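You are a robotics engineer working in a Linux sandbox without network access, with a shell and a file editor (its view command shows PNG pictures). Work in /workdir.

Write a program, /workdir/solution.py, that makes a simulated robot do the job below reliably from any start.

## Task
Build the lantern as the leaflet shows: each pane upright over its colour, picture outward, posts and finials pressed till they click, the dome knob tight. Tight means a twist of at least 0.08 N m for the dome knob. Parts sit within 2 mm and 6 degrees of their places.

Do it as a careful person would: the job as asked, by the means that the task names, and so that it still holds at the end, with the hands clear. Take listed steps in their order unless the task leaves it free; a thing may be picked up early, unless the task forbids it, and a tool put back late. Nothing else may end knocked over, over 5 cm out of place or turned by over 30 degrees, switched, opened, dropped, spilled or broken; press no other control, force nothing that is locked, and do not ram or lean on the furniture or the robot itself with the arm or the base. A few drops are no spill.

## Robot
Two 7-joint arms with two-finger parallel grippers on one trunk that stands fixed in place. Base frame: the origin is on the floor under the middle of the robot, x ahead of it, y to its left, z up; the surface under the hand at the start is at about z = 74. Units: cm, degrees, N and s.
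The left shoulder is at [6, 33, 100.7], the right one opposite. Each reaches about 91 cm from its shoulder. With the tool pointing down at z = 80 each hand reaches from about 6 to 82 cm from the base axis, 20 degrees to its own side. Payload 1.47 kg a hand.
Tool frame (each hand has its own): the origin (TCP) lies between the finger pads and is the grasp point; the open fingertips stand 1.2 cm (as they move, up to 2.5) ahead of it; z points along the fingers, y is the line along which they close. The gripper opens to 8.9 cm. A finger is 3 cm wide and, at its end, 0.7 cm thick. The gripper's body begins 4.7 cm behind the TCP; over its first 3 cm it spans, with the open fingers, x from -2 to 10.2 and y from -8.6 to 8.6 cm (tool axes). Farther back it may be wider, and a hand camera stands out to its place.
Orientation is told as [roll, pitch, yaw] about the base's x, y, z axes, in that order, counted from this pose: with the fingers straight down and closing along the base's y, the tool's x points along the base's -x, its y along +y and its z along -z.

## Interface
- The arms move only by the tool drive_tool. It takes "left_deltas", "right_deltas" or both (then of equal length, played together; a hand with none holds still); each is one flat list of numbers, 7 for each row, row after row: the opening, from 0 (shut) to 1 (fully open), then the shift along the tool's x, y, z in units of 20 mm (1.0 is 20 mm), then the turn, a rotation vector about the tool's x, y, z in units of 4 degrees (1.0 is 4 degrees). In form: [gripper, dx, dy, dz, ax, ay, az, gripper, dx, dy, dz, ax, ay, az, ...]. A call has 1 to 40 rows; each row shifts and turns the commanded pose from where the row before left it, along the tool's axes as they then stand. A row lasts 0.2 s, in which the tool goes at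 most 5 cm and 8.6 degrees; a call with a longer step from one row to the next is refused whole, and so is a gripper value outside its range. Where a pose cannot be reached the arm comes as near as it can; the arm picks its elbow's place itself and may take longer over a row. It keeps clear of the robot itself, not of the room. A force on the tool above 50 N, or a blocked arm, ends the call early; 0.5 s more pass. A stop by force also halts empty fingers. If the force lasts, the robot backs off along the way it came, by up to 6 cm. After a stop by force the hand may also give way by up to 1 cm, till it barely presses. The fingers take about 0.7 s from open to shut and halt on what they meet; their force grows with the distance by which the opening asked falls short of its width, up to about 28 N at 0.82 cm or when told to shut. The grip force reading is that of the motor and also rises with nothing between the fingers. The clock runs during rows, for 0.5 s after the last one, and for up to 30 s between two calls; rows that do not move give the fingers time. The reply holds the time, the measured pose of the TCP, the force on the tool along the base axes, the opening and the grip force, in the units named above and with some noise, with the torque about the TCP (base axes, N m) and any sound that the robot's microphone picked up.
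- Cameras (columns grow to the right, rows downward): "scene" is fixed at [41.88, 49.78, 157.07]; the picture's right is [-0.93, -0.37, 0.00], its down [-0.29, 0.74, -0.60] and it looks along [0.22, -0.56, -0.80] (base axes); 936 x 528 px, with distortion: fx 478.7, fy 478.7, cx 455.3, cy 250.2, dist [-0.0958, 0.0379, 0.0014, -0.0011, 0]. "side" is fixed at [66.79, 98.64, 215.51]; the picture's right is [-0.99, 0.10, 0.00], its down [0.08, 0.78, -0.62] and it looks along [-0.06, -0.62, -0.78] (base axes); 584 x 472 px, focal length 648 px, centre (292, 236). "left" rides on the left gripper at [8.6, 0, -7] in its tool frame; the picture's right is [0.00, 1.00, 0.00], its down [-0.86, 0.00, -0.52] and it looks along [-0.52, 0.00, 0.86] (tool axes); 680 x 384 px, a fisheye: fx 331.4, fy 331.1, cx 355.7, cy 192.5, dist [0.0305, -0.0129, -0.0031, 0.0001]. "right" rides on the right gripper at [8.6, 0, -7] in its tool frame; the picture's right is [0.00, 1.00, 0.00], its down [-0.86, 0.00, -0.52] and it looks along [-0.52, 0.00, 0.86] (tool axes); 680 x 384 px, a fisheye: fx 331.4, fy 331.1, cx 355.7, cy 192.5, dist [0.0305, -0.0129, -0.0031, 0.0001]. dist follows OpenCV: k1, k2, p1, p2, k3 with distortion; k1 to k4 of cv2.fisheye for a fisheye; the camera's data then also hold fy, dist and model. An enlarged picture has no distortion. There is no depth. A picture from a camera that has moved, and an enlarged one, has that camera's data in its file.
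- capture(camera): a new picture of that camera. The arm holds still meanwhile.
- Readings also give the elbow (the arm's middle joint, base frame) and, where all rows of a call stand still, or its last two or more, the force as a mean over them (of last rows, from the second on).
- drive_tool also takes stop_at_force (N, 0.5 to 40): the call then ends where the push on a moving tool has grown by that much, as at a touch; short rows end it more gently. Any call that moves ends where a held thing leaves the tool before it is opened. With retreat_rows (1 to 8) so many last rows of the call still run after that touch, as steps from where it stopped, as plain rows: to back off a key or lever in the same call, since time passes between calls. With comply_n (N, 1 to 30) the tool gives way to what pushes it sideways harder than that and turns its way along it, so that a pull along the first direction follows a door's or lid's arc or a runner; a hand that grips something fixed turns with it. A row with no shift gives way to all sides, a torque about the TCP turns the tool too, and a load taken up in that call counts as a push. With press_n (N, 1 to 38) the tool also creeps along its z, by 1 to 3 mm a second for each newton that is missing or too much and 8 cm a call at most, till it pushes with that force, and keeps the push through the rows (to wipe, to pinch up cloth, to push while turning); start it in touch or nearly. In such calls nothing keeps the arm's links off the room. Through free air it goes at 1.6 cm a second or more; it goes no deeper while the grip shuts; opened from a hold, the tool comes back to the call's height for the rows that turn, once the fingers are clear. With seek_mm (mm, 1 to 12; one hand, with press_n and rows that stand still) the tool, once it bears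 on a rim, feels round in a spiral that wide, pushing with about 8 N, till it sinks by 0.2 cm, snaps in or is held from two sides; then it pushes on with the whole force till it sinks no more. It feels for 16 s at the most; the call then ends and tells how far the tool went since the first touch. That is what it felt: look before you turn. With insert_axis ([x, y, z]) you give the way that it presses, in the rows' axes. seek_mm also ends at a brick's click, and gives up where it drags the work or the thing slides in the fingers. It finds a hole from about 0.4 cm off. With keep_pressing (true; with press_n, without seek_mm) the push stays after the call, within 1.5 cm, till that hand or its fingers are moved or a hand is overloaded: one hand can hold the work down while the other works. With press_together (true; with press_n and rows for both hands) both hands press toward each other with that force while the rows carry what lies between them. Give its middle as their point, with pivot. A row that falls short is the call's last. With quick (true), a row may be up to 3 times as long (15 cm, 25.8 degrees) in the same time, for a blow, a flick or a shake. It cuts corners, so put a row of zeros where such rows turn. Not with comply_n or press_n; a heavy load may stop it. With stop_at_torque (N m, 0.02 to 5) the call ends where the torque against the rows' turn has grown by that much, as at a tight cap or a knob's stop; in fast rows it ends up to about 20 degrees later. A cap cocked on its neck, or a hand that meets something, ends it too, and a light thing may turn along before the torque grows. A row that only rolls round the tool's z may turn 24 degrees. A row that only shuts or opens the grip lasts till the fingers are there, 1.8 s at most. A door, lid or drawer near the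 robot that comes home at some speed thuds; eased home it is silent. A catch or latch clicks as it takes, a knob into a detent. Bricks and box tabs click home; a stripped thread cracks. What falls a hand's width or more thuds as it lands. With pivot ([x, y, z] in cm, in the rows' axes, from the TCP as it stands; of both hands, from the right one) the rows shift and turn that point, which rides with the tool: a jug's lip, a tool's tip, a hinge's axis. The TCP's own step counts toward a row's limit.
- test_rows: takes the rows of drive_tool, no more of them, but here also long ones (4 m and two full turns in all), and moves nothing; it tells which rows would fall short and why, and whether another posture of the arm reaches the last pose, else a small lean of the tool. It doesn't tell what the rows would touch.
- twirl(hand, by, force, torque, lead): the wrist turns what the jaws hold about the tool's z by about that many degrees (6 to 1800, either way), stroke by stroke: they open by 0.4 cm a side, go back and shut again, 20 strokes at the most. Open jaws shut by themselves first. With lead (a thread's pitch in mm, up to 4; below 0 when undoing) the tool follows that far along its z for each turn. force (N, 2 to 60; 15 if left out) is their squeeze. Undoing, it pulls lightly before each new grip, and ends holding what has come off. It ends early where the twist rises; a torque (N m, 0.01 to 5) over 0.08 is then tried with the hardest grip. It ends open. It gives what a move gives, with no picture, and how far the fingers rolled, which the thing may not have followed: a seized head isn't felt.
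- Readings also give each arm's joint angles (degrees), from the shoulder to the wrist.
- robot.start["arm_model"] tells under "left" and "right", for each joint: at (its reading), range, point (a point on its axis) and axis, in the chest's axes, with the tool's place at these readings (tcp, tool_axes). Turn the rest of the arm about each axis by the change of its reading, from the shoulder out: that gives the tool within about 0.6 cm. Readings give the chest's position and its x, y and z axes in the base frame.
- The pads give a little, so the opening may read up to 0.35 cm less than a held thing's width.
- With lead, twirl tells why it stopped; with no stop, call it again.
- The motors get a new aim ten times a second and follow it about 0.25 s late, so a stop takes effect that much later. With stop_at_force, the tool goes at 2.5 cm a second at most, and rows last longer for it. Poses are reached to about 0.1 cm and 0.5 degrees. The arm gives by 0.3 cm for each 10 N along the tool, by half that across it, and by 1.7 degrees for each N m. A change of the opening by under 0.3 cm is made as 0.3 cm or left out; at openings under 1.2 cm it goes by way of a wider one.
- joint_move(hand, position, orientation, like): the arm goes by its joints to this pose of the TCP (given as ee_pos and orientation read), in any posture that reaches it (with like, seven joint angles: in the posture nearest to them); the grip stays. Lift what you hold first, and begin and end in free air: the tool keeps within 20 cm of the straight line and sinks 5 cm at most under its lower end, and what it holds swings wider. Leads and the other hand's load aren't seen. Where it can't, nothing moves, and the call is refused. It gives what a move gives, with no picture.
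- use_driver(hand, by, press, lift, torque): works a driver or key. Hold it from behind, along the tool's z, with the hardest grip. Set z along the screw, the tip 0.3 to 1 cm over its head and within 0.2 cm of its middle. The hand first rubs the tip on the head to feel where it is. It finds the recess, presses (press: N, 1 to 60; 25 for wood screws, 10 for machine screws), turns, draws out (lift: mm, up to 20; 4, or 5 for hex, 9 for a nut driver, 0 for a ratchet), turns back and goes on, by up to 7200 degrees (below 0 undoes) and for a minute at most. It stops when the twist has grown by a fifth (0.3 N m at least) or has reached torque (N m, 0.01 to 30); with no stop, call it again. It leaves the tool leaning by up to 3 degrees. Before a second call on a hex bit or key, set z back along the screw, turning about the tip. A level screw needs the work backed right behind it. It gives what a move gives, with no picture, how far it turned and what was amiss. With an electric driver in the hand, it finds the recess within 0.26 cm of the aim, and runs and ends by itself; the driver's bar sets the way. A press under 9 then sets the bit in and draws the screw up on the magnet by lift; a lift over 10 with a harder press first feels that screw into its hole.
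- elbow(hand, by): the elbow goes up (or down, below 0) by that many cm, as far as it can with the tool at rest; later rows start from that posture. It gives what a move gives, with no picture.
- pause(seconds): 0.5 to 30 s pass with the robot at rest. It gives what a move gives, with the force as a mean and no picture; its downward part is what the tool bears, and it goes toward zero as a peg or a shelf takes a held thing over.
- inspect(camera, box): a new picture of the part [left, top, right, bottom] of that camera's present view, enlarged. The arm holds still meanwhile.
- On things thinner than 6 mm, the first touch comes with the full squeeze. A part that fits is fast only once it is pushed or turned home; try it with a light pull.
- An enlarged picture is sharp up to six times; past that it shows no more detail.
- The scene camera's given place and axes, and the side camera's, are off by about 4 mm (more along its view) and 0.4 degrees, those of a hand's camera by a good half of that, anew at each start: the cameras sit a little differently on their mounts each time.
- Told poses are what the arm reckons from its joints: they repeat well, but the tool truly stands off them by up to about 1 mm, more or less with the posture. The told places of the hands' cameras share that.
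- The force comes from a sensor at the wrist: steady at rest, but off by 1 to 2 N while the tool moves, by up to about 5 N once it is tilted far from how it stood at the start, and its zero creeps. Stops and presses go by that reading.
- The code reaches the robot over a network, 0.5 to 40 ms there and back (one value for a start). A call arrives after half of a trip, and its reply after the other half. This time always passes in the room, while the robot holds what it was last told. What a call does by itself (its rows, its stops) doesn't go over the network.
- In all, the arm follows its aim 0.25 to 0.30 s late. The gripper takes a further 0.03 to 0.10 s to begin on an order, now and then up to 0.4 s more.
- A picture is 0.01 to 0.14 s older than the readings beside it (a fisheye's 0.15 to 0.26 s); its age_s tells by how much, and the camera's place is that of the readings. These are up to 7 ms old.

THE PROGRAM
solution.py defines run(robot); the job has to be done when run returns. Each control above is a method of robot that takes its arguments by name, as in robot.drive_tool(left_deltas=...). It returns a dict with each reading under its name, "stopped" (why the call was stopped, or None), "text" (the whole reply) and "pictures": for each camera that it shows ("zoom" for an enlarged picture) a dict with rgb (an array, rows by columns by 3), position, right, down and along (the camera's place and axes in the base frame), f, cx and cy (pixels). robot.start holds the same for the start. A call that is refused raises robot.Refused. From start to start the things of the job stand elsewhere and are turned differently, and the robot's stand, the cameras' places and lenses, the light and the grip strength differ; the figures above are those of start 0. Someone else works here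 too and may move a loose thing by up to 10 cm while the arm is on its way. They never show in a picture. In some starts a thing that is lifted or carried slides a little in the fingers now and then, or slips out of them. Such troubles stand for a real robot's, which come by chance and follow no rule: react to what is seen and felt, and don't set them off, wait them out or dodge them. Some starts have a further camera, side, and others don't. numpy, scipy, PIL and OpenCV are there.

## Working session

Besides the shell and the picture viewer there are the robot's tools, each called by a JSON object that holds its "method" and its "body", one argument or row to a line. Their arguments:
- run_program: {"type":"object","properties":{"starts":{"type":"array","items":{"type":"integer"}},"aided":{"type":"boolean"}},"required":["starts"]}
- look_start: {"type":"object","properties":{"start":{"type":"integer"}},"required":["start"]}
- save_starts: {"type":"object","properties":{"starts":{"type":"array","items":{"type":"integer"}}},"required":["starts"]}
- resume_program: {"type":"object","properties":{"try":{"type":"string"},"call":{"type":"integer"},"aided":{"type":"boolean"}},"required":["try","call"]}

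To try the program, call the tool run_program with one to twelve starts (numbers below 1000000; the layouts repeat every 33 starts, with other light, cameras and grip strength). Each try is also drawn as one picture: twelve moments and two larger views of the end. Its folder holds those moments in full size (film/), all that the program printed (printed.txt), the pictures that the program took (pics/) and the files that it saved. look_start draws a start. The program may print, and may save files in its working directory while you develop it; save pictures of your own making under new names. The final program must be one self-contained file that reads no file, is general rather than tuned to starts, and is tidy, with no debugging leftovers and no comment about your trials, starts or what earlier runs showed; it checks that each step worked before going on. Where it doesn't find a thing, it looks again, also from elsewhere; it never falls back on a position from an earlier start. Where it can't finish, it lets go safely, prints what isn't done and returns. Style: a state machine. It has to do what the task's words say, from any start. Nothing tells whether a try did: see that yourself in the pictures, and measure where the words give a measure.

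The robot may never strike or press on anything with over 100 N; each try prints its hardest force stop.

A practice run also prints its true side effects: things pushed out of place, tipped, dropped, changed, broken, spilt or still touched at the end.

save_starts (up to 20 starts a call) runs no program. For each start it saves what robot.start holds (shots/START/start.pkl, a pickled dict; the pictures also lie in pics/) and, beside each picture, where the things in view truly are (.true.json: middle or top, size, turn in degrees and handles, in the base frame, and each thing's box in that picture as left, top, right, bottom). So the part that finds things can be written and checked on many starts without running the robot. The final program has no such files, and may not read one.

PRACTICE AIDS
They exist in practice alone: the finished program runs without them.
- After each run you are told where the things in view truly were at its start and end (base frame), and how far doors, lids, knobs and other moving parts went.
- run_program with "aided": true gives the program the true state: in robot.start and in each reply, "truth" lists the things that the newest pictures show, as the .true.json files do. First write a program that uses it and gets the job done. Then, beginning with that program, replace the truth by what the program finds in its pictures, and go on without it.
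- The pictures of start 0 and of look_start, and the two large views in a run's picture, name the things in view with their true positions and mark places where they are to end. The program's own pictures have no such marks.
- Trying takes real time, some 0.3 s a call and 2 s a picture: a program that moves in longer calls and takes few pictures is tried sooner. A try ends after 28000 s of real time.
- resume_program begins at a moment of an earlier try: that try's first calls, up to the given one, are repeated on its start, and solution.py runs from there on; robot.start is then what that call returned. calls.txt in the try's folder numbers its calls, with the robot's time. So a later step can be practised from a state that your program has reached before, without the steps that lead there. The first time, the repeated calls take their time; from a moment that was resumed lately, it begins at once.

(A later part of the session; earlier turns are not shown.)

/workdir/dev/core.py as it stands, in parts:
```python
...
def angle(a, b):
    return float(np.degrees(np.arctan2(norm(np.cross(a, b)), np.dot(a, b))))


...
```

{"method": "run_program", "body": {
  "starts": [700,701,702,703,704,705,706,707,708,709,710,711]
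}}

```text
start 700: the program ran to its end; ended at 3016 s after 1638 calls; force stops 0; side effects: none; picture: runs/039_start700/film.png
truly, at the start (base frame, cm): battery tea light middle [47.9, 6.2, 76.6], turned 19.0 degrees; blue pane middle [68.8, 22.3, 80.3], turned -90.0 degrees; green pane middle [52.8, 22.3, 80.3], turned -90.0 degrees; yellow pane middle [68.8, 32.7, 80.3], turned -90.0 degrees; red pane middle [52.8, 32.7, 80.3], turned -90.0 degrees; lantern roof middle [62.0, -20.2, 77.6], turned -90.0 degrees; grooved post middle [74.0, -7.7, 80.8], turned -90.0 degrees; grooved post middle [74.0, -12.9, 80.8], turned -90.0 degrees; grooved post middle [74.0, -18.1, 80.8], turned -90.0 degrees; grooved post middle [74.0, -23.3, 80.8], turned -90.0 degrees; corner finial middle [49.0, -1.2, 75.7], turned 69.0 degrees; corner finial middle [66.9, -2.9, 75.7], turned -20.0 degrees; corner finial middle [42.3, -22.0, 74.7], turned 94.0 degrees; corner finial middle [49.6, -27.6, 75.7], turned 101.0 degrees; dome knob middle [51.6, -11.3, 76.2], turned 125.0 degrees; front pane rack middle [53.0, 27.5, 75.9], turned -90.0 degrees
truly, at the end (base frame, cm): battery tea light middle [64.1, 6.0, 77.6], turned -130.0 degrees; blue pane middle [68.7, 5.9, 81.7], turned 89.0 degrees; green pane middle [64.1, 10.7, 81.7], turned 179.0 degrees; yellow pane middle [63.9, 1.3, 81.7], turned -1.0 degrees; red pane middle [59.3, 6.1, 81.7], turned -90.0 degrees; lantern roof middle [64.1, 6.1, 88.8], turned -1.0 degrees; grooved post middle [68.8, 10.6, 81.3], turned 179.0 degrees; grooved post middle [68.6, 1.2, 81.3], turned 179.0 degrees; grooved post middle [59.2, 1.4, 81.3], turned 0.0 degrees; grooved post middle [59.4, 10.8, 81.3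], turned -91.0 degrees; corner finial middle [68.8, 10.7, 88.9], turned 26.0 degrees; corner finial middle [59.3, 1.5, 88.9], turned -120.0 degrees; corner finial middle [59.4, 10.8, 88.9], turned -119.0 degrees; corner finial middle [68.7, 1.3, 88.9], turned -88.0 degrees; dome knob middle [64.1, 6.1, 92.5], turned 22.0 degrees; front pane rack middle [52.7, 27.5, 75.9], turned -90.0 degrees
join: the post slipped out of the fingers
press: the post did not click
join: the pane slipped out of the fingers
choose: the pane is not to be seen or not to be gripped
offer: the pane slipped out of the fingers
join: the pane slipped out of the fingers
The lantern is built.

start 701: the program ran to its end; ended at 2059 s after 1146 calls; force stops 0; side effects: none; picture: runs/039_start701/film.png
truly, at the start (base frame, cm): battery tea light middle [37.7, 3.0, 76.6], turned 6.0 degrees; blue pane middle [53.8, 12.3, 80.3], turned -90.0 degrees; green pane middle [37.8, 12.3, 80.3], turned -90.0 degrees; yellow pane middle [53.8, 22.7, 80.3], turned -90.0 degrees; red pane middle [37.8, 22.7, 80.3], turned -90.0 degrees; lantern roof middle [42.2, -34.8, 77.6], turned -102.0 degrees; grooved post middle [59.0, -17.7, 80.8], turned -90.0 degrees; grooved post middle [59.0, -22.9, 80.8], turned -90.0 degrees; grooved post middle [59.0, -28.1, 80.8], turned -90.0 degrees; grooved post middle [59.0, -33.3, 80.8], turned -90.0 degrees; corner finial middle [28.0, -22.3, 74.9], turned -172.0 degrees; corner finial middle [32.3, -15.1, 75.7], turned 58.0 degrees; corner finial middle [32.4, -6.4, 75.7], turned 9.0 degrees; corner finial middle [52.9, -15.3, 75.7], turned 55.0 degrees; dome knob middle [42.2, -19.1, 76.2], turned -113.0 degrees; post rack middle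 [59.0, -25.5, 75.5], turned -90.0 degrees
truly, at the end (base frame, cm): battery tea light middle [49.2, -4.0, 77.6], turned 127.0 degrees; blue pane middle [53.8, -4.0, 81.7], turned 90.0 degrees; green pane middle [49.2, 0.6, 81.7], turned 180.0 degrees; yellow pane middle [49.1, -8.7, 81.7], turned -1.0 degrees; red pane middle [44.4, -4.0, 81.7], turned -90.0 degrees; lantern roof middle [49.1, -4.1, 88.8], turned 89.0 degrees; grooved post middle [53.8, 0.6, 81.3], turned 0.0 degrees; grooved post middle [53.8, -8.8, 81.3], turned 0.0 degrees; grooved post middle [44.4, 0.7, 81.3], turned -3.0 degrees; grooved post middle [44.4, -8.7, 81.3], turned 1.0 degrees; corner finial middle [53.9, 0.6, 88.9], turned -40.0 degrees; corner finial middle [44.4, -8.7, 88.9], turned 31.0 degrees; corner finial middle [44.5, 0.7, 88.9], turned 44.0 degrees; corner finial middle [53.8, -8.8, 88.9], turned 22.0 degrees; dome knob middle [49.1, -4.1, 92.5], turned -112.0 degrees; front pane rack middle [38.0, 17.5, 75.9], turned -90.0 degrees
pick: the left hand falls short of its goal
The lantern is built.

start 702: the program ran to its end; ended at 1830 s after 1066 calls; force stops 0; side effects: none; picture: runs/039_start702/film.png
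truly, at the start (base frame, cm): battery tea light middle [47.5, 1.2, 76.6], turned 81.0 degrees; blue pane middle [63.8, 17.3, 80.3], turned -90.0 degrees; green pane middle [47.8, 17.3, 80.3], turned -90.0 degrees; yellow pane middle [63.8, 27.7, 80.3], turned -90.0 degrees; red pane middle [47.8, 27.7, 80.3], turned -90.0 degrees; lantern roof middle [57.0, -25.2, 77.6], turned -90.0 degrees; grooved post middle [69.0, -12.7, 80.8], turned -90.0 degrees; grooved post middle [69.0, -17.9, 80.8], turned -90.0 degrees; grooved post middle [69.0, -23.1, 80.8], turned -90.0 degrees; grooved post middle [69.0, -28.3, 80.8], turned -90.0 degrees; corner finial middle [42.9, -3.1, 75.7], turned 60.0 degrees; corner finial middle [41.6, -10.5, 75.7], turned 28.0 degrees; corner finial middle [44.4, -31.2, 75.7], turned -61.0 degrees; corner finial middle [61.7, -15.7, 75.7], turned -47.0 degrees; dome knob middle [50.1, -16.2, 76.2], turned -124.0 degrees; front pane rack middle [48.0, 22.5, 75.9], turned -90.0 degrees
truly, at the end (base frame, cm): battery tea light middle [59.0, 1.0, 77.6], turned -71.0 degrees; blue pane middle [63.7, 1.0, 81.7], turned 90.0 degrees; green pane middle [59.0, 5.8, 81.7], turned 180.0 degrees; yellow pane middle [59.0, -3.7, 81.7], turned 0.0 degrees; red pane middle [54.4, 1.1, 81.7], turned -90.0 degrees; lantern roof middle [59.1, 1.1, 88.8], turned 0.0 degrees; grooved post middle [63.7, 5.7, 81.3], turned -180.0 degrees; grooved post middle [63.7, -3.7, 81.3], turned 0.0 degrees; grooved post middle [54.3, 5.7, 81.3], turned -179.0 degrees; grooved post middle [54.3, -3.7, 81.3], turned 0.0 degrees; corner finial middle [63.8, -3.7, 88.9], turned 3.0 degrees; corner finial middle [63.8, 5.7, 88.9], turned -93.0 degrees; corner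 finial middle [54.4, 5.8, 88.9], turned 150.0 degrees; corner finial middle [54.4, -3.6, 88.9], turned 0.0 degrees; dome knob middle [59.1, 1.1, 92.5], turned 38.0 degrees; front pane rack middle [48.1, 22.5, 75.9], turned -89.0 degrees
The lantern is built.

start 703: the program ran to its end; ended at 1834 s after 1055 calls; force stops 0; side effects: none; picture: runs/039_start703/film.png
truly, at the start (base frame, cm): battery tea light middle [62.1, 4.4, 76.6], turned -72.0 degrees; blue pane middle [53.8, 17.3, 80.3], turned -90.0 degrees; green pane middle [37.8, 17.3, 80.3], turned -90.0 degrees; yellow pane middle [53.8, 27.7, 80.3], turned -90.0 degrees; red pane middle [37.8, 27.7, 80.3], turned -90.0 degrees; lantern roof middle [44.9, -23.2, 77.6], turned 61.0 degrees; grooved post middle [59.0, -12.7, 80.8], turned -90.0 degrees; grooved post middle [59.0, -17.9, 80.8], turned -90.0 degrees; grooved post middle [59.0, -23.1, 80.8], turned -90.0 degrees; grooved post middle [59.0, -28.3, 80.8], turned -90.0 degrees; corner finial middle [32.5, 10.0, 75.7], turned -34.0 degrees; corner finial middle [41.3, -8.4, 75.7], turned 44.0 degrees; corner finial middle [53.0, -10.8, 75.7], turned 39.0 degrees; corner finial middle [30.4, -11.4, 75.7], turned -60.0 degrees; dome knob middle [47.2, -10.6, 76.2], turned 134.0 degrees; post rack middle [59.0, -20.5, 75.5], turned -90.0 degrees
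truly, at the end (base frame, cm): battery tea light middle [49.1, 1.3, 77.6], turned 46.0 degrees; blue pane middle [53.7, 1.1, 81.7], turned 89.0 degrees; green pane middle [49.1, 5.9, 81.7], turned 179.0 degrees; yellow pane middle [49.0, -3.4, 81.7], turned -1.0 degrees; red pane middle [44.3, 1.4, 81.7], turned -91.0 degrees; lantern roof middle [48.9, 1.3, 88.8], turned 179.0 degrees; grooved post middle [53.8, 5.9, 81.3], turned -2.0 degrees; grooved post middle [53.6, -3.5, 81.3], turned -1.0 degrees; grooved post middle [44.4, 6.0, 81.3], turned -1.0 degrees; grooved post middle [44.2, -3.4, 81.3], turned 179.0 degrees; corner finial middle [44.2, -3.3, 88.9], turned 45.0 degrees; corner finial middle [53.7, 5.9, 88.9], turned 134.0 degrees; corner finial middle [53.6, -3.5, 88.9], turned -145.0 degrees; corner finial middle [44.3, 6.1, 88.9], turned -153.0 degrees; dome knob middle [48.9, 1.3, 92.5], turned 48.0 degrees; front pane rack middle [37.9, 22.5, 75.9], turned -90.0 degrees
The lantern is built.

start 704: the program ran to its end; ended at 1808 s after 1080 calls; force stops 0; side effects: none; picture: runs/039_start704/film.png
truly, at the start (base frame, cm): battery tea light middle [45.7, 0.3, 76.6], turned 8.0 degrees; blue pane middle [63.8, 12.3, 80.3], turned -90.0 degrees; green pane middle [47.8, 12.3, 80.3], turned -90.0 degrees; yellow pane middle [63.8, 22.7, 80.3], turned -90.0 degrees; red pane middle [47.8, 22.7, 80.3], turned -90.0 degrees; lantern roof middle [57.0, -30.2, 77.6], turned -90.0 degrees; grooved post middle [69.0, -17.7, 80.8], turned -90.0 degrees; grooved post middle [69.0, -22.9, 80.8], turned -90.0 degrees; grooved post middle [69.0, -28.1, 80.8], turned -90.0 degrees; grooved post middle [69.0, -33.3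, 80.8], turned -90.0 degrees; corner finial middle [75.9, 0.6, 74.9], turned -74.0 degrees; corner finial middle [40.6, -37.3, 75.7], turned 11.0 degrees; corner finial middle [41.7, -15.5, 75.7], turned -3.0 degrees; corner finial middle [46.0, -37.0, 75.7], turned 100.0 degrees; dome knob middle [48.4, -18.8, 76.2], turned 165.0 degrees; front pane rack middle [48.0, 17.5, 75.9], turned -90.0 degrees
truly, at the end (base frame, cm): battery tea light middle [58.9, -4.1, 77.6], turned 98.0 degrees; blue pane middle [63.6, -4.1, 81.7], turned 89.0 degrees; green pane middle [58.9, 0.5, 81.7], turned 179.0 degrees; yellow pane middle [58.8, -8.8, 81.7], turned -1.0 degrees; red pane middle [54.2, -4.0, 81.7], turned -91.0 degrees; lantern roof middle [58.8, -4.2, 88.8], turned -1.0 degrees; grooved post middle [63.7, 0.5, 81.3], turned -1.0 degrees; grooved post middle [63.5, -8.9, 81.3], turned -1.0 degrees; grooved post middle [54.3, 0.7, 81.3], turned -1.0 degrees; grooved post middle [54.1, -8.7, 81.3], turned -1.0 degrees; corner finial middle [54.2, 0.6, 88.9], turned 29.0 degrees; corner finial middle [63.4, -9.0, 88.9], turned -32.0 degrees; corner finial middle [63.6, 0.4, 88.9], turned -4.0 degrees; corner finial middle [54.0, -8.8, 88.9], turned 32.0 degrees; dome knob middle [58.8, -4.2, 92.5], turned 39.0 degrees; front pane rack middle [48.0, 17.5, 75.9], turned -90.0 degrees
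The lantern is built.

start 705: the program ran to its end; ended at 1992 s after 1159 calls; force stops 0; side effects: none; picture: runs/039_start705/film.png
truly, at the start (base frame, cm): battery tea light middle [40.5, -11.5, 76.6], turned -81.0 degrees; blue pane middle [63.8, 17.3, 80.3], turned -90.0 degrees; green pane middle [47.8, 17.3, 80.3], turned -90.0 degrees; yellow pane middle [63.8, 27.7, 80.3], turned -90.0 degrees; red pane middle [47.8, 27.7, 80.3], turned -90.0 degrees; lantern roof middle [55.6, -28.9, 77.6], turned 88.0 degrees; grooved post middle [69.0, -12.7, 80.8], turned -90.0 degrees; grooved post middle [69.0, -17.9, 80.8], turned -90.0 degrees; grooved post middle [69.0, -23.1, 80.8], turned -90.0 degrees; grooved post middle [69.0, -28.3, 80.8], turned -90.0 degrees; corner finial middle [64.2, -11.0, 75.7], turned -69.0 degrees; corner finial middle [45.0, -7.6, 75.7], turned 104.0 degrees; corner finial middle [42.6, -27.5, 75.7], turned 95.0 degrees; corner finial middle [40.8, 0.0, 75.7], turned 2.0 degrees; dome knob middle [55.1, -15.1, 76.2], turned 25.0 degrees; front pane rack middle [48.0, 22.5, 75.9], turned -90.0 degrees
truly, at the end (base frame, cm): battery tea light middle [59.1, 0.9, 77.6], turned 40.0 degrees; blue pane middle [63.7, 0.9, 81.7], turned 90.0 degrees; green pane middle [59.0, 5.7, 81.7], turned 180.0 degrees; yellow pane middle [59.0, -3.7, 81.7], turned 0.0 degrees; red pane middle [54.3, 1.0, 81.7], turned -90.0 degrees; lantern roof middle [59.0, 0.9, 88.8], turned 0.0 degrees; grooved post middle [63.8, 5.7, 81.3], turned 180.0 degrees; grooved post middle [63.7, -3.7, 81.3], turned 0.0 degrees; grooved post middle [54.4, 5.7, 81.3], turned 0.0 degrees; grooved post middle [54.3, -3.7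, 81.3], turned 0.0 degrees; corner finial middle [54.3, -3.8, 88.9], turned 31.0 degrees; corner finial middle [63.7, -3.8, 88.9], turned -148.0 degrees; corner finial middle [54.3, 5.6, 88.9], turned -32.0 degrees; corner finial middle [63.7, 5.6, 88.9], turned -57.0 degrees; dome knob middle [59.0, 0.9, 92.5], turned -82.0 degrees; front pane rack middle [47.9, 22.5, 75.9], turned -90.0 degrees
pick: the roof is not where it was
The lantern is built.

start 706: the program ran to its end; ended at 2061 s after 1244 calls; force stops 0; side effects: none; picture: runs/039_start706/film.png
truly, at the start (base frame, cm): battery tea light middle [47.5, -15.3, 76.6], turned 77.0 degrees; blue pane middle [68.8, 12.3, 80.3], turned -90.0 degrees; green pane middle [52.8, 12.3, 80.3], turned -90.0 degrees; yellow pane middle [68.8, 22.7, 80.3], turned -90.0 degrees; red pane middle [52.8, 22.7, 80.3], turned -90.0 degrees; lantern roof middle [59.5, -35.5, 77.6], turned -88.0 degrees; grooved post middle [74.0, -17.7, 80.8], turned -90.0 degrees; grooved post middle [74.0, -22.9, 80.8], turned -90.0 degrees; grooved post middle [74.0, -28.1, 80.8], turned -90.0 degrees; grooved post middle [74.0, -33.3, 80.8], turned -90.0 degrees; corner finial middle [42.2, -22.6, 74.9], turned -4.0 degrees; corner finial middle [53.6, -1.0, 75.7], turned 79.0 degrees; corner finial middle [49.8, -39.2, 74.9], turned -94.0 degrees; corner finial middle [45.5, -2.8, 75.7], turned 28.0 degrees; dome knob middle [55.2, -19.5, 76.2], turned 109.0 degrees; front pane rack middle [53.0, 17.5, 75.9], turned -90.0 degrees
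truly, at the end (base frame, cm): battery tea light middle [63.9, -4.1, 77.6], turned -163.0 degrees; blue pane middle [68.7, -4.0, 81.7], turned 89.0 degrees; green pane middle [64.1, 0.7, 81.7], turned 180.0 degrees; yellow pane middle [64.0, -8.7, 81.7], turned 0.0 degrees; red pane middle [59.3, -4.0, 81.7], turned -90.0 degrees; lantern roof middle [64.0, -4.1, 88.8], turned 90.0 degrees; grooved post middle [68.7, 0.6, 81.3], turned 179.0 degrees; grooved post middle [68.7, -8.8, 81.3], turned -1.0 degrees; grooved post middle [59.3, 0.7, 81.3], turned 0.0 degrees; grooved post middle [59.3, -8.7, 81.3], turned -1.0 degrees; corner finial middle [59.3, 0.6, 88.9], turned -178.0 degrees; corner finial middle [68.7, 0.6, 88.9], turned 151.0 degrees; corner finial middle [59.3, -8.8, 88.9], turned 118.0 degrees; corner finial middle [68.7, -8.8, 88.9], turned 0.0 degrees; dome knob middle [64.0, -4.1, 92.5], turned 9.0 degrees; front pane rack middle [52.8, 17.5, 75.9], turned -90.0 degrees
join: the post does not go in
The lantern is built.

start 707: the program ran to its end; ended at 2561 s after 1412 calls; force stops 0; side effects: none; picture: runs/039_start707/film.png
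truly, at the start (base frame, cm): battery tea light middle [44.2, 6.2, 76.6], turned -163.0 degrees; blue pane middle [58.8, 27.3, 80.3], turned -90.0 degrees; green pane middle [42.8, 27.3, 80.3], turned -90.0 degrees; yellow pane middle [58.8, 37.7, 80.3], turned -90.0 degrees; red pane middle [42.8, 37.7, 80.3], turned -90.0 degrees; lantern roof middle [50.4, -8.6, 77.6], turned -4.0 degrees; grooved post middle [64.0, -2.7, 80.8], turned -90.0 degrees; grooved post middle [64.0, -7.9, 80.8], turned -90.0 degrees; grooved post middle [64.0, -13.1, 80.8], turned -90.0 degrees; grooved post middle [64.0, -18.3, 80.8], turned -90.0 degrees; corner finial middle [37.9, 3.8, 75.7], turned 12.0 degrees; corner finial middle [33.1, 13.4, 74.9], turned 136.0 degrees; corner finial middle [36.9, 16.7, 75.7], turned -35.0 degrees; corner finial middle [34.9, -17.0, 75.7], turned 83.0 degrees; dome knob middle [40.4, -4.7, 76.2], turned 24.0 degrees; front pane rack middle [43.0, 32.5, 75.9], turned -90.0 degrees
truly, at the end (base frame, cm): battery tea light middle [53.9, 11.2, 77.6], turned 40.0 degrees; blue pane middle [58.6, 11.1, 81.7], turned 88.0 degrees; green pane middle [54.0, 15.9, 81.7], turned 178.0 degrees; yellow pane middle [53.7, 6.6, 81.7], turned -2.0 degrees; red pane middle [49.2, 11.3, 81.7], turned -92.0 degrees; lantern roof middle [53.9, 11.3, 88.8], turned 88.0 degrees; grooved post middle [58.8, 15.8, 81.3], turned -2.0 degrees; grooved post middle [58.5, 6.4, 81.3], turned -2.0 degrees; grooved post middle [49.4, 16.1, 81.3], turned -1.0 degrees; grooved post middle [49.1, 6.7, 81.3], turned -1.0 degrees; corner finial middle [49.3, 16.1, 88.9], turned 78.0 degrees; corner finial middle [58.5, 6.5, 88.9], turned -43.0 degrees; corner finial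 middle [49.1, 6.7, 88.9], turned 136.0 degrees; corner finial middle [58.7, 15.9, 88.9], turned -29.0 degrees; dome knob middle [53.9, 11.3, 92.5], turned 35.0 degrees; front pane rack middle [42.9, 32.5, 75.9], turned -90.0 degrees
pick: the finial slipped out of the fingers
join: the finial slipped out of the fingers
set_down: the finial slipped out of the fingers
set_down: the finial slipped out of the fingers
The lantern is built.

start 708: the program ran to its end; ended at 2330 s after 1303 calls; force stops 0; side effects: none; picture: runs/039_start708/film.png
truly, at the start (base frame, cm): battery tea light middle [47.8, 0.2, 76.6], turned -64.0 degrees; blue pane middle [68.8, 12.3, 80.3], turned -90.0 degrees; green pane middle [52.8, 12.3, 80.3], turned -90.0 degrees; yellow pane middle [68.8, 22.7, 80.3], turned -90.0 degrees; red pane middle [52.8, 22.7, 80.3], turned -90.0 degrees; lantern roof middle [62.0, -30.2, 77.6], turned -90.0 degrees; grooved post middle [74.0, -17.7, 80.8], turned -90.0 degrees; grooved post middle [74.0, -22.9, 80.8], turned -90.0 degrees; grooved post middle [74.0, -28.1, 80.8], turned -90.0 degrees; grooved post middle [74.0, -33.3, 80.8], turned -90.0 degrees; corner finial middle [75.5, -6.0, 75.7], turned -30.0 degrees; corner finial middle [54.9, -10.4, 75.7], turned 98.0 degrees; corner finial middle [47.4, -30.4, 75.7], turned 105.0 degrees; corner finial middle [49.9, -9.8, 75.7], turned -21.0 degrees; dome knob middle [58.6, -20.1, 76.2], turned -82.0 degrees; front pane rack middle [53.0, 17.5, 75.9], turned -90.0 degrees
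truly, at the end (base frame, cm): battery tea light middle [64.2, -4.1, 77.6], turned 147.0 degrees; blue pane middle [68.9, -4.2, 81.7], turned 89.0 degrees; green pane middle [64.2, 0.6, 81.7], turned 179.0 degrees; yellow pane middle [64.1, -8.8, 81.7], turned -1.0 degrees; red pane middle [59.5, -4.0, 81.7], turned -91.0 degrees; lantern roof middle [64.1, -4.2, 88.8], turned 179.0 degrees; grooved post middle [68.9, 0.5, 81.3], turned 179.0 degrees; grooved post middle [68.8, -8.9, 81.3], turned -1.0 degrees; grooved post middle [59.5, 0.7, 81.3], turned -1.0 degrees; grooved post middle [59.4, -8.7, 81.3], turned -1.0 degrees; corner finial middle [68.8, -8.9, 88.9], turned -49.0 degrees; corner finial middle [68.9, 0.5, 88.9], turned -133.0 degrees; corner finial middle [59.4, -8.8, 88.9], turned -62.0 degrees; corner finial middle [59.5, 0.6, 88.9], turned 117.0 degrees; dome knob middle [64.1, -4.2, 92.5], turned 7.0 degrees; front pane rack middle [52.9, 17.5, 75.9], turned -90.0 degrees
join: the roof slipped out of the fingers
join: the roof slipped out of the fingers
join: the finial slipped out of the fingers
The lantern is built.

start 709: the program ran to its end; ended at 1949 s after 1122 calls; force stops 0; side effects: none; picture: runs/039_start709/film.png
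truly, at the start (base frame, cm): battery tea light middle [64.3, 10.3, 76.6], turned 87.0 degrees; blue pane middle [58.8, 22.3, 80.3], turned -90.0 degrees; green pane middle [42.8, 22.3, 80.3], turned -90.0 degrees; yellow pane middle [58.8, 32.7, 80.3], turned -90.0 degrees; red pane middle [42.8, 32.7, 80.3], turned -90.0 degrees; lantern roof middle [51.0, -22.0, 77.6], turned 155.0 degrees; grooved post middle [64.0, -7.7, 80.8], turned -90.0 degrees; grooved post middle [64.0, -12.9, 80.8], turned -90.0 degrees; grooved post middle [64.0, -18.1, 80.8], turned -90.0 degrees; grooved post middle [64.0, -23.3, 80.8], turned -90.0 degrees; corner finial middle [70.0, 0.9, 74.9], turned 24.0 degrees; corner finial middle [43.2, 5.6, 75.7], turned 101.0 degrees; corner finial middle [42.2, -3.5, 75.7], turned 90.0 degrees; corner finial middle [36.8, -24.2, 75.7], turned -24.0 degrees; dome knob middle [46.7, -9.1, 76.2], turned -94.0 degrees; front pane rack middle [43.0, 27.5, 75.9], turned -90.0 degrees
truly, at the end (base frame, cm): battery tea light middle [54.1, 6.0, 77.6], turned -152.0 degrees; blue pane middle [58.7, 6.0, 81.7], turned 91.0 degrees; green pane middle [53.9, 10.7, 81.7], turned -179.0 degrees; yellow pane middle [54.1, 1.3, 81.7], turned 1.0 degrees; red pane middle [49.4, 5.9, 81.7], turned -89.0 degrees; lantern roof middle [54.0, 6.0, 88.8], turned -89.0 degrees; grooved post middle [58.7, 10.8, 81.3], turned 0.0 degrees; grooved post middle [58.8, 1.4, 81.3], turned 1.0 degrees; grooved post middle [49.3, 10.6, 81.3], turned 2.0 degrees; grooved post middle [49.4, 1.2, 81.3], turned -179.0 degrees; corner finial middle [58.8, 1.4, 88.9], turned 149.0 degrees; corner finial middle [58.7, 10.8, 88.9], turned -60.0 degrees; corner finial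 middle [49.3, 10.6, 88.9], turned 1.0 degrees; corner finial middle [49.4, 1.2, 88.9], turned 34.0 degrees; dome knob middle [54.0, 6.0, 92.5], turned 9.0 degrees; front pane rack middle [42.9, 27.5, 75.9], turned -90.0 degrees
The lantern is built.

start 710: the program ran to its end; ended at 1967 s after 1164 calls; force stops 0; side effects: none; picture: runs/039_start710/film.png
truly, at the start (base frame, cm): battery tea light middle [49.5, -20.8, 76.6], turned -141.0 degrees; blue pane middle [68.8, 7.3, 80.3], turned -90.0 degrees; green pane middle [52.8, 7.3, 80.3], turned -90.0 degrees; yellow pane middle [68.8, 17.7, 80.3], turned -90.0 degrees; red pane middle [52.8, 17.7, 80.3], turned -90.0 degrees; lantern roof middle [59.5, -39.4, 77.6], turned -96.0 degrees; grooved post middle [74.0, -22.7, 80.8], turned -90.0 degrees; grooved post middle [74.0, -27.9, 80.8], turned -90.0 degrees; grooved post middle [74.0, -33.1, 80.8], turned -90.0 degrees; grooved post middle [74.0, -38.3, 80.8], turned -90.0 degrees; corner finial middle [49.9, -5.3, 75.7], turned 81.0 degrees; corner finial middle [49.8, -14.9, 75.7], turned 23.0 degrees; corner finial middle [49.0, -27.5, 75.7], turned -18.0 degrees; corner finial middle [46.0, -8.1, 75.7], turned -33.0 degrees; dome knob middle [60.0, -23.4, 76.2], turned 175.0 degrees; front pane rack middle [53.0, 12.5, 75.9], turned -90.0 degrees
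truly, at the end (base frame, cm): battery tea light middle [63.9, -9.0, 77.6], turned -24.0 degrees; blue pane middle [68.5, -9.1, 81.7], turned 89.0 degrees; green pane middle [63.9, -4.3, 81.7], turned 179.0 degrees; yellow pane middle [63.8, -13.7, 81.7], turned -1.0 degrees; red pane middle [59.2, -8.9, 81.7], turned -91.0 degrees; lantern roof middle [63.8, -9.1, 88.8], turned -1.0 degrees; grooved post middle [68.7, -4.4, 81.3], turned -1.0 degrees; grooved post middle [68.5, -13.8, 81.3], turned -1.0 degrees; grooved post middle [59.3, -4.2, 81.3], turned -1.0 degrees; grooved post middle [59.1, -13.6, 81.3], turned -1.0 degrees; corner finial middle [68.6, -4.4, 88.9], turned -34.0 degrees; corner finial middle [59.2, -4.3, 88.9], turned -30.0 degrees; corner finial middle [59.1, -13.7, 88.9], turned -1.0 degrees; corner finial middle [68.5, -13.8, 88.9], turned -46.0 degrees; dome knob middle [63.8, -9.1, 92.5], turned 17.0 degrees; front pane rack middle [52.9, 12.5, 75.9], turned -90.0 degrees
The lantern is built.

start 711: the program ran to its end; ended at 2169 s after 1216 calls; force stops 0; side effects: none; picture: runs/039_start711/film.png
truly, at the start (base frame, cm): battery tea light middle [28.8, -23.9, 76.3], turned 79.0 degrees; blue pane middle [53.8, 12.3, 80.3], turned -90.0 degrees; green pane middle [37.8, 12.3, 80.3], turned -90.0 degrees; yellow pane middle [53.8, 22.7, 80.3], turned -90.0 degrees; red pane middle [37.8, 22.7, 80.3], turned -90.0 degrees; lantern roof middle [44.8, -34.6, 77.6], turned 17.0 degrees; grooved post middle [59.0, -17.7, 80.8], turned -90.0 degrees; grooved post middle [59.0, -22.9, 80.8], turned -90.0 degrees; grooved post middle [59.0, -28.1, 80.8], turned -90.0 degrees; grooved post middle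 [59.0, -33.3, 80.8], turned -90.0 degrees; corner finial middle [35.3, 2.2, 75.7], turned 48.0 degrees; corner finial middle [32.4, -2.5, 75.7], turned -59.0 degrees; corner finial middle [32.5, -12.8, 75.7], turned -9.0 degrees; corner finial middle [31.9, -30.6, 75.7], turned -1.0 degrees; dome knob middle [39.7, -18.2, 76.2], turned 135.0 degrees; front pane rack middle [38.0, 17.5, 75.9], turned -90.0 degrees
truly, at the end (base frame, cm): battery tea light middle [49.0, -4.0, 77.6], turned 77.0 degrees; blue pane middle [53.6, -4.1, 81.7], turned 89.0 degrees; green pane middle [49.0, 0.6, 81.7], turned 179.0 degrees; yellow pane middle [48.9, -8.8, 81.7], turned 0.0 degrees; red pane middle [44.3, -4.0, 81.7], turned -91.0 degrees; lantern roof middle [48.9, -4.1, 88.8], turned 179.0 degrees; grooved post middle [53.7, 0.6, 81.3], turned -1.0 degrees; grooved post middle [53.6, -8.8, 81.3], turned -1.0 degrees; grooved post middle [44.3, 0.7, 81.3], turned 0.0 degrees; grooved post middle [44.2, -8.7, 81.3], turned 0.0 degrees; corner finial middle [44.3, 0.7, 88.9], turned 74.0 degrees; corner finial middle [53.7, 0.6, 88.9], turned 166.0 degrees; corner finial middle [53.6, -8.8, 88.9], turned -56.0 degrees; corner finial middle [44.2, -8.7, 88.9], turned 153.0 degrees; dome knob middle [48.9, -4.1, 92.5], turned -103.0 degrees; front pane rack middle [38.0, 17.5, 75.9], turned -90.0 degrees
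pick: the fingers met something on their way
pick: the fingers did not close well on the finial
The lantern is built.
```

```bash
cd /workdir; md5sum solution.py dev/solution_final_039.py runs/039_start700/solution.py runs/039_start711/solution.py; ls runs/039_start700 runs/039_start700/film; ls runs/039_start700/pics | tail -12; cat runs/039_start700/printed.txt | cut -c1-300; for s in $(seq 700 711); do echo -n "$s twirls: "; grep -c twirl runs/039_start$s/calls.txt; done; grep twirl runs/039_start700/calls.txt; grep -h -iE "twirl|torque" runs/038_start65{1,2,3}/keep/log.txt | cut -c1-260
```

```text
40ec2874409d4a462397ce57b41a2d55  solution.py
40ec2874409d4a462397ce57b41a2d55  dev/solution_final_039.py
40ec2874409d4a462397ce57b41a2d55  runs/039_start700/solution.py
40ec2874409d4a462397ce57b41a2d55  runs/039_start711/solution.py
runs/039_start700:
calls.txt
film
film.png
pics
printed.txt
solution.py

runs/039_start700/film:
00_0s.png
01_63s.png
02_141s.png
03_293s.png
04_448s.png
05_694s.png
06_961s.png
07_1189s.png
08_1474s.png
09_2020s.png
10_2490s.png
11_3016s.png
927_zoom.json
927_zoom.png
970_zoom.json
970_zoom.png
973_zoom.json
973_zoom.png
993_right.json
993_right.png
996_right.json
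996_right.png
999_right.json
999_right.png
join: the post slipped out of the fingers
press: the post did not click
join: the pane slipped out of the fingers
choose: the pane is not to be seen or not to be gripped
offer: the pane slipped out of the fingers
join: the pane slipped out of the fingers
The lantern is built.
700 twirls: 3
701 twirls: 3
702 twirls: 3
703 twirls: 3
704 twirls: 3
705 twirls: 3
706 twirls: 3
707 twirls: 3
708 twirls: 3
709 twirls: 3
710 twirls: 3
711 twirls: 3
1621 2900.0 s twirl
1622 2960.5 s twirl
1623 2985.3 s twirl
1074 1706.8    HOLD left [58.93, 2.53, 89.03] [-4.7, 3.7, 7.2] right [38.85, -34.76, 113.35] [-0.2, 0.6, 0.2] zero [[-2.9, 2.3, 1.0], [-0.2, 0.4, 0.2]] t: 1706.8 left_ee_pos: [58.93, 2.53, 89.03] left_orientation: [77.9, 0.1, -179.7] left_force: [-4.7, 3.7, 7.
1080 1780.6    twirl 1060.0 [58.99, -3.89, 94.07] [-0.1, 0.5, 0.1] 4.16
1081 1840.6    twirl 900.0 [59.01, -3.85, 93.87] [-0.3, 0.5, 0.5] 4.16
1082 1872.9    stopped twirl the twist at the wrist rose to the torque asked for
1082 1872.9    twirl 182.0 [58.95, -3.9, 93.92] [-0.1, 0.6, -0.1] 4.16
 186  341.1    short right [0.03 0.02 0.36] [  6.  50.  42.  66. -32.  74. -75.] [-0.2 -0.2  4.6] t: 341.1 left_ee_pos: [38.62, 27.0, 113.4] left_orientation: [0.1, -25.9, -56.9] left_force: [0.4, 0.0, 0.2] left_mean force: [0.39, 0.08, 0.39] left_ft_torque:
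 346  576.8    short right [ 0.01 -0.    0.52] [-12.  22.  43. 108. -18.  57. -81.] [ 0.2 -0.1  3.9] t: 576.8 left_ee_pos: [38.62, 27.0, 113.4] left_orientation: [0.1, -25.9, -56.9] left_force: [0.0, 0.0, 0.3] left_mean force: [0.21, 0.13, 0.3] left_ft_torque:
1145 1816.9    HOLD left [59.23, 2.48, 89.06] [-1.8, 1.6, 8.6] right [39.21, -34.87, 113.28] [0.7, 1.9, -1.5] zero [[0.6, -0.1, 1.0], [2.1, 0.6, -3.6]] t: 1816.9 left_ee_pos: [59.23, 2.48, 89.06] left_orientation: [78.1, 0.6, -179.7] left_force: [-1.8, 1.6, 8.
1151 1893.0    twirl 1080.0 [59.0, -3.84, 93.94] [0.5, 0.7, -2.0] 4.25
1152 1953.1    twirl 940.0 [59.03, -3.87, 93.67] [0.4, 0.6, -1.8] 4.32
1153 1976.9    stopped twirl the twist at the wrist rose to the torque asked for
1153 1976.9    twirl 132.0 [59.0, -3.9, 93.57] [0.0, 0.5, -1.7] 4.28
 712 1149.7    short left [ 0.04 -0.01  0.37] [14. 39. 14. 71. -9. 60. -3.] [ 1.4 -0.2  5.3] t: 1149.7 left_ee_pos: [69.34, 5.76, 92.82] left_orientation: [-0.1, 10.0, 149.9] left_force: [2.5, 0.0, 5.1] left_mean force: [2.5, -0.08, 5.28] left_ft_torque
1039 1688.4    HOLD left [43.74, 32.01, 113.43] [1.6, 1.0, 0.4] right [63.91, -5.2, 88.99] [-2.1, -2.6, 8.0] zero [[1.6, 0.8, 0.1], [0.4, -0.4, -0.8]] t: 1688.4 left_ee_pos: [43.74, 32.01, 113.43] left_orientation: [-0.3, -25.5, -56.9] left_force: [1.6, 1.0, 0
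1048 1767.1    twirl 1050.0 [63.96, 1.23, 93.77] [1.6, 0.7, 0.5] 4.24
1049 1827.7    twirl 890.0 [63.95, 1.3, 93.53] [1.6, 0.4, 0.3] 4.24
1050 1861.3    stopped twirl the twist at the wrist rose to the torque asked for
1050 1861.3    twirl 206.0 [63.9, 1.31, 93.52] [1.7, 0.2, 0.4] 4.29
```

View /workdir/runs/039_start700/film.png

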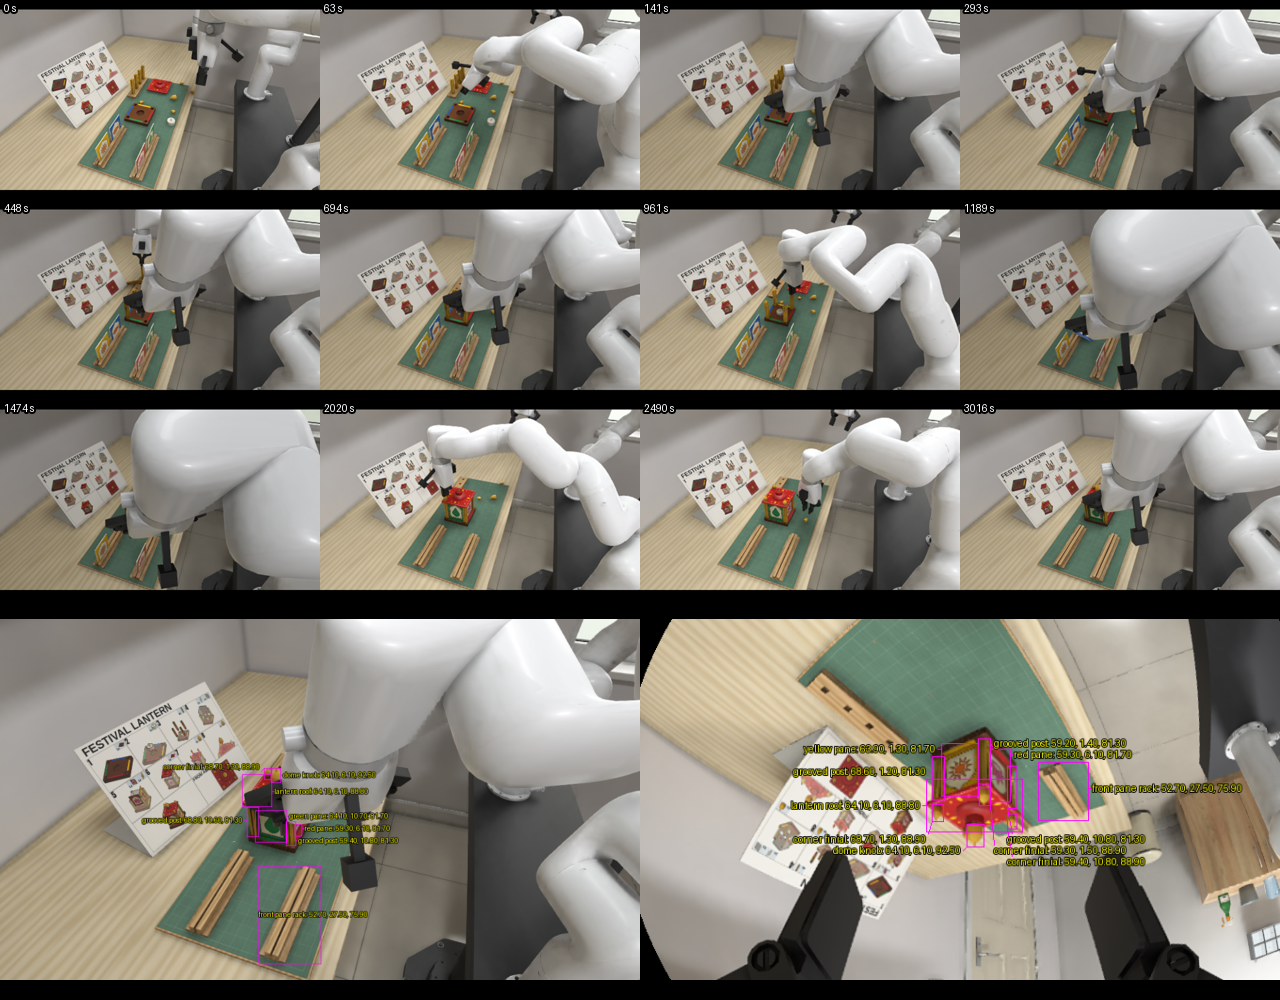

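```bash
cd /workdir; cat > /tmp/endcheck.py <<'EOF'
import numpy as np
# tea | blue green yellow red (x y turn) | roof (x y turn) | posts (x y turn) | finials (x y) | knob
D = {
700:"64.1 6.0|68.7 5.9 89,64.1 10.7 179,63.9 1.3 -1,59.3 6.1 -90|64.1 6.1 -1|68.8 10.6 179,68.6 1.2 179,59.2 1.4 0,59.4 10.8 -91|68.8 10.7,59.3 1.5,59.4 10.8,68.7 1.3|64.1 6.1",
701:"49.2 -4.0|53.8 -4.0 90,49.2 0.6 180,49.1 -8.7 -1,44.4 -4.0 -90|49.1 -4.1 89|53.8 0.6 0,53.8 -8.8 0,44.4 0.7 -3,44.4 -8.7 1|53.9 0.6,44.4 -8.7,44.5 0.7,53.8 -8.8|49.1 -4.1",
702:"59.0 1.0|63.7 1.0 90,59.0 5.8 180,59.0 -3.7 0,54.4 1.1 -90|59.1 1.1 0|63.7 5.7 -180,63.7 -3.7 0,54.3 5.7 -179,54.3 -3.7 0|63.8 -3.7,63.8 5.7,54.4 5.8,54.4 -3.6|59.1 1.1",
703:"49.1 1.3|53.7 1.1 89,49.1 5.9 179,49.0 -3.4 -1,44.3 1.4 -91|48.9 1.3 179|53.8 5.9 -2,53.6 -3.5 -1,44.4 6.0 -1,44.2 -3.4 179|44.2 -3.3,53.7 5.9,53.6 -3.5,44.3 6.1|48.9 1.3",
704:"58.9 -4.1|63.6 -4.1 89,58.9 0.5 179,58.8 -8.8 -1,54.2 -4.0 -91|58.8 -4.2 -1|63.7 0.5 -1,63.5 -8.9 -1,54.3 0.7 -1,54.1 -8.7 -1|54.2 0.6,63.4 -9.0,63.6 0.4,54.0 -8.8|58.8 -4.2",
705:"59.1 0.9|63.7 0.9 90,59.0 5.7 180,59.0 -3.7 0,54.3 1.0 -90|59.0 0.9 0|63.8 5.7 180,63.7 -3.7 0,54.4 5.7 0,54.3 -3.7 0|54.3 -3.8,63.7 -3.8,54.3 5.6,63.7 5.6|59.0 0.9",
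706:"63.9 -4.1|68.7 -4.0 89,64.1 0.7 180,64.0 -8.7 0,59.3 -4.0 -90|64.0 -4.1 90|68.7 0.6 179,68.7 -8.8 -1,59.3 0.7 0,59.3 -8.7 -1|59.3 0.6,68.7 0.6,59.3 -8.8,68.7 -8.8|64.0 -4.1",
707:"53.9 11.2|58.6 11.1 88,54.0 15.9 178,53.7 6.6 -2,49.2 11.3 -92|53.9 11.3 88|58.8 15.8 -2,58.5 6.4 -2,49.4 16.1 -1,49.1 6.7 -1|49.3 16.1,58.5 6.5,49.1 6.7,58.7 15.9|53.9 11.3",
708:"64.2 -4.1|68.9 -4.2 89,64.2 0.6 179,64.1 -8.8 -1,59.5 -4.0 -91|64.1 -4.2 179|68.9 0.5 179,68.8 -8.9 -1,59.5 0.7 -1,59.4 -8.7 -1|68.8 -8.9,68.9 0.5,59.4 -8.8,59.5 0.6|64.1 -4.2",
709:"54.1 6.0|58.7 6.0 91,53.9 10.7 -179,54.1 1.3 1,49.4 5.9 -89|54.0 6.0 -89|58.7 10.8 0,58.8 1.4 1,49.3 10.6 2,49.4 1.2 -179|58.8 1.4,58.7 10.8,49.3 10.6,49.4 1.2|54.0 6.0",
710:"63.9 -9.0|68.5 -9.1 89,63.9 -4.3 179,63.8 -13.7 -1,59.2 -8.9 -91|63.8 -9.1 -1|68.7 -4.4 -1,68.5 -13.8 -1,59.3 -4.2 -1,59.1 -13.6 -1|68.6 -4.4,59.2 -4.3,59.1 -13.7,68.5 -13.8|63.8 -9.1",
711:"49.0 -4.0|53.6 -4.1 89,49.0 0.6 179,48.9 -8.8 0,44.3 -4.0 -91|48.9 -4.1 179|53.7 0.6 -1,53.6 -8.8 -1,44.3 0.7 0,44.2 -8.7 0|44.3 0.7,53.7 0.6,53.6 -8.8,44.2 -8.7|48.9 -4.1"}
w=lambda a,p:(a+p/2)%p-p/2
for s,t in D.items():
    tea,panes,roof,posts,fin,knob=[np.array([[float(v) for v in r.split()] for r in g.split(",")]) for g in t.split("|")]
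    z=lambda a:a[:,0]+1j*a[:,1]
    c=z(posts).mean(); corner=lambda q:4.7*(np.sign(q.real)+1j*np.sign(q.imag))
    r=((z(posts)-c)*corner(z(posts)-c).conj()).sum(); r/=abs(r); yaw=np.degrees(np.angle(r))
    L=lambda a:(z(a)-c)/r
    e=dict(tea=abs(L(tea)),panes=abs(L(panes)-4.7*np.array([1,1j,-1j,-1])),roof=abs(L(roof)),posts=abs(L(posts)-corner(L(posts))),fin=abs(L(fin)-corner(L(fin))),knob=abs(L(knob)))
    a=max(abs(w(panes[:,2]-yaw-[90,180,0,-90],360)).max(),abs(w(posts[:,2]-yaw,90)).max(),abs(w(roof[0,2]-yaw,90)))
    print(s,{k:round(10*float(v.max()),1) for k,v in e.items()},"mm; worst turn %.1f"%a)
EOF
python3 /tmp/endcheck.py
python3 - <<'EOF'
import glob,cv2,numpy as np,os
tiles=[]
for s in range(700,712):
    f=sorted(glob.glob(f"/workdir/runs/039_start{s}/pics/*_zoom.png"),key=lambda p:int(os.path.basename(p).split("_")[0]))[-1]
    im=cv2.imread(f); k=min(400/im.shape[1],330/im.shape[0]); im=cv2.resize(im,None,fx=k,fy=k,interpolation=cv2.INTER_AREA)
    t=np.zeros((332,402,3),np.uint8); t[:im.shape[0],:im.shape[1]]=im; cv2.putText(t,str(s),(4,20),0,0.7,(255,255,255),2); tiles.append(t)
cv2.imwrite("/tmp/ends_039.png",np.vstack([np.hstack(tiles[i:i+4]) for i in (0,4,8)]))
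tiles=[]
fs=sorted(glob.glob("/workdir/runs/039_start700/pics/*_zoom.png"),key=lambda p:int(os.path.basename(p).split("_")[0]))
print(len(fs),[os.path.basename(f)[:-9] for f in fs[-60:]])
for f in fs[-60::3]:
    im=cv2.imread(f); k=min(320/im.shape[1],260/im.shape[0]); im=cv2.resize(im,None,fx=k,fy=k,interpolation=cv2.INTER_AREA)
    t=np.zeros((262,322,3),np.uint8); t[:im.shape[0],:im.shape[1]]=im; cv2.putText(t,os.path.basename(f)[:-9],(4,20),0,0.6,(255,255,255),2); tiles.append(t)
cv2.imwrite("/tmp/late_700.png",np.vstack([np.hstack(tiles[i:i+5]) for i in (0,5,10,15)]))
EOF
```

```text
700 {'tea': 1.0, 'panes': 0.0, 'roof': 1.4, 'posts': 0.0, 'fin': 1.4, 'knob': 1.4} mm; worst turn 1.2
701 {'tea': 1.1, 'panes': 0.9, 'roof': 0.5, 'posts': 0.4, 'fin': 0.8, 'knob': 0.5} mm; worst turn 2.7
702 {'tea': 0.0, 'panes': 1.4, 'roof': 1.4, 'posts': 0.0, 'fin': 1.4, 'knob': 1.4} mm; worst turn 1.0
703 {'tea': 1.1, 'panes': 0.9, 'roof': 1.1, 'posts': 0.4, 'fin': 1.1, 'knob': 1.1} mm; worst turn 1.1
704 {'tea': 0.0, 'panes': 1.4, 'roof': 1.4, 'posts': 0.0, 'fin': 1.4, 'knob': 1.4} mm; worst turn 0.2
705 {'tea': 1.1, 'panes': 0.9, 'roof': 1.1, 'posts': 0.4, 'fin': 1.5, 'knob': 1.1} mm; worst turn 0.3
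706 {'tea': 1.1, 'panes': 0.9, 'roof': 0.5, 'posts': 0.4, 'fin': 0.8, 'knob': 0.5} mm; worst turn 0.7
707 {'tea': 0.7, 'panes': 1.1, 'roof': 0.7, 'posts': 0.0, 'fin': 1.4, 'knob': 0.7} mm; worst turn 0.8
708 {'tea': 0.5, 'panes': 0.6, 'roof': 1.1, 'posts': 0.4, 'fin': 0.8, 'knob': 1.1} mm; worst turn 0.1
709 {'tea': 0.5, 'panes': 0.9, 'roof': 0.5, 'posts': 0.4, 'fin': 0.4, 'knob': 0.5} mm; worst turn 1.1
710 {'tea': 0.0, 'panes': 1.0, 'roof': 1.4, 'posts': 0.0, 'fin': 1.4, 'knob': 1.4} mm; worst turn 0.2
711 {'tea': 0.7, 'panes': 0.5, 'roof': 0.7, 'posts': 0.0, 'fin': 0.0, 'knob': 0.7} mm; worst turn 0.6
173 ['1143', '1155', '1162', '1163', '1165', '1166', '1187', '1190', '1213', '1217', '1221', '1244', '1247', '1250', '1258', '1259', '1261', '1262', '1282', '1285', '1308', '1311', '1314', '1339', '1342', '1349', '1358', '1359', '1361', '1362', '1407', '1410', '1429', '1432', '1443', '1465', '1468', '1476', '1502', '1505', '1509', '1519', '1520', '1522', '1523', '1570', '1573', '1592', '1596', '1599', '1624', '1627', '1634', '1643', '1644', '1646', '1647', '1665', '1685', '1707']
```

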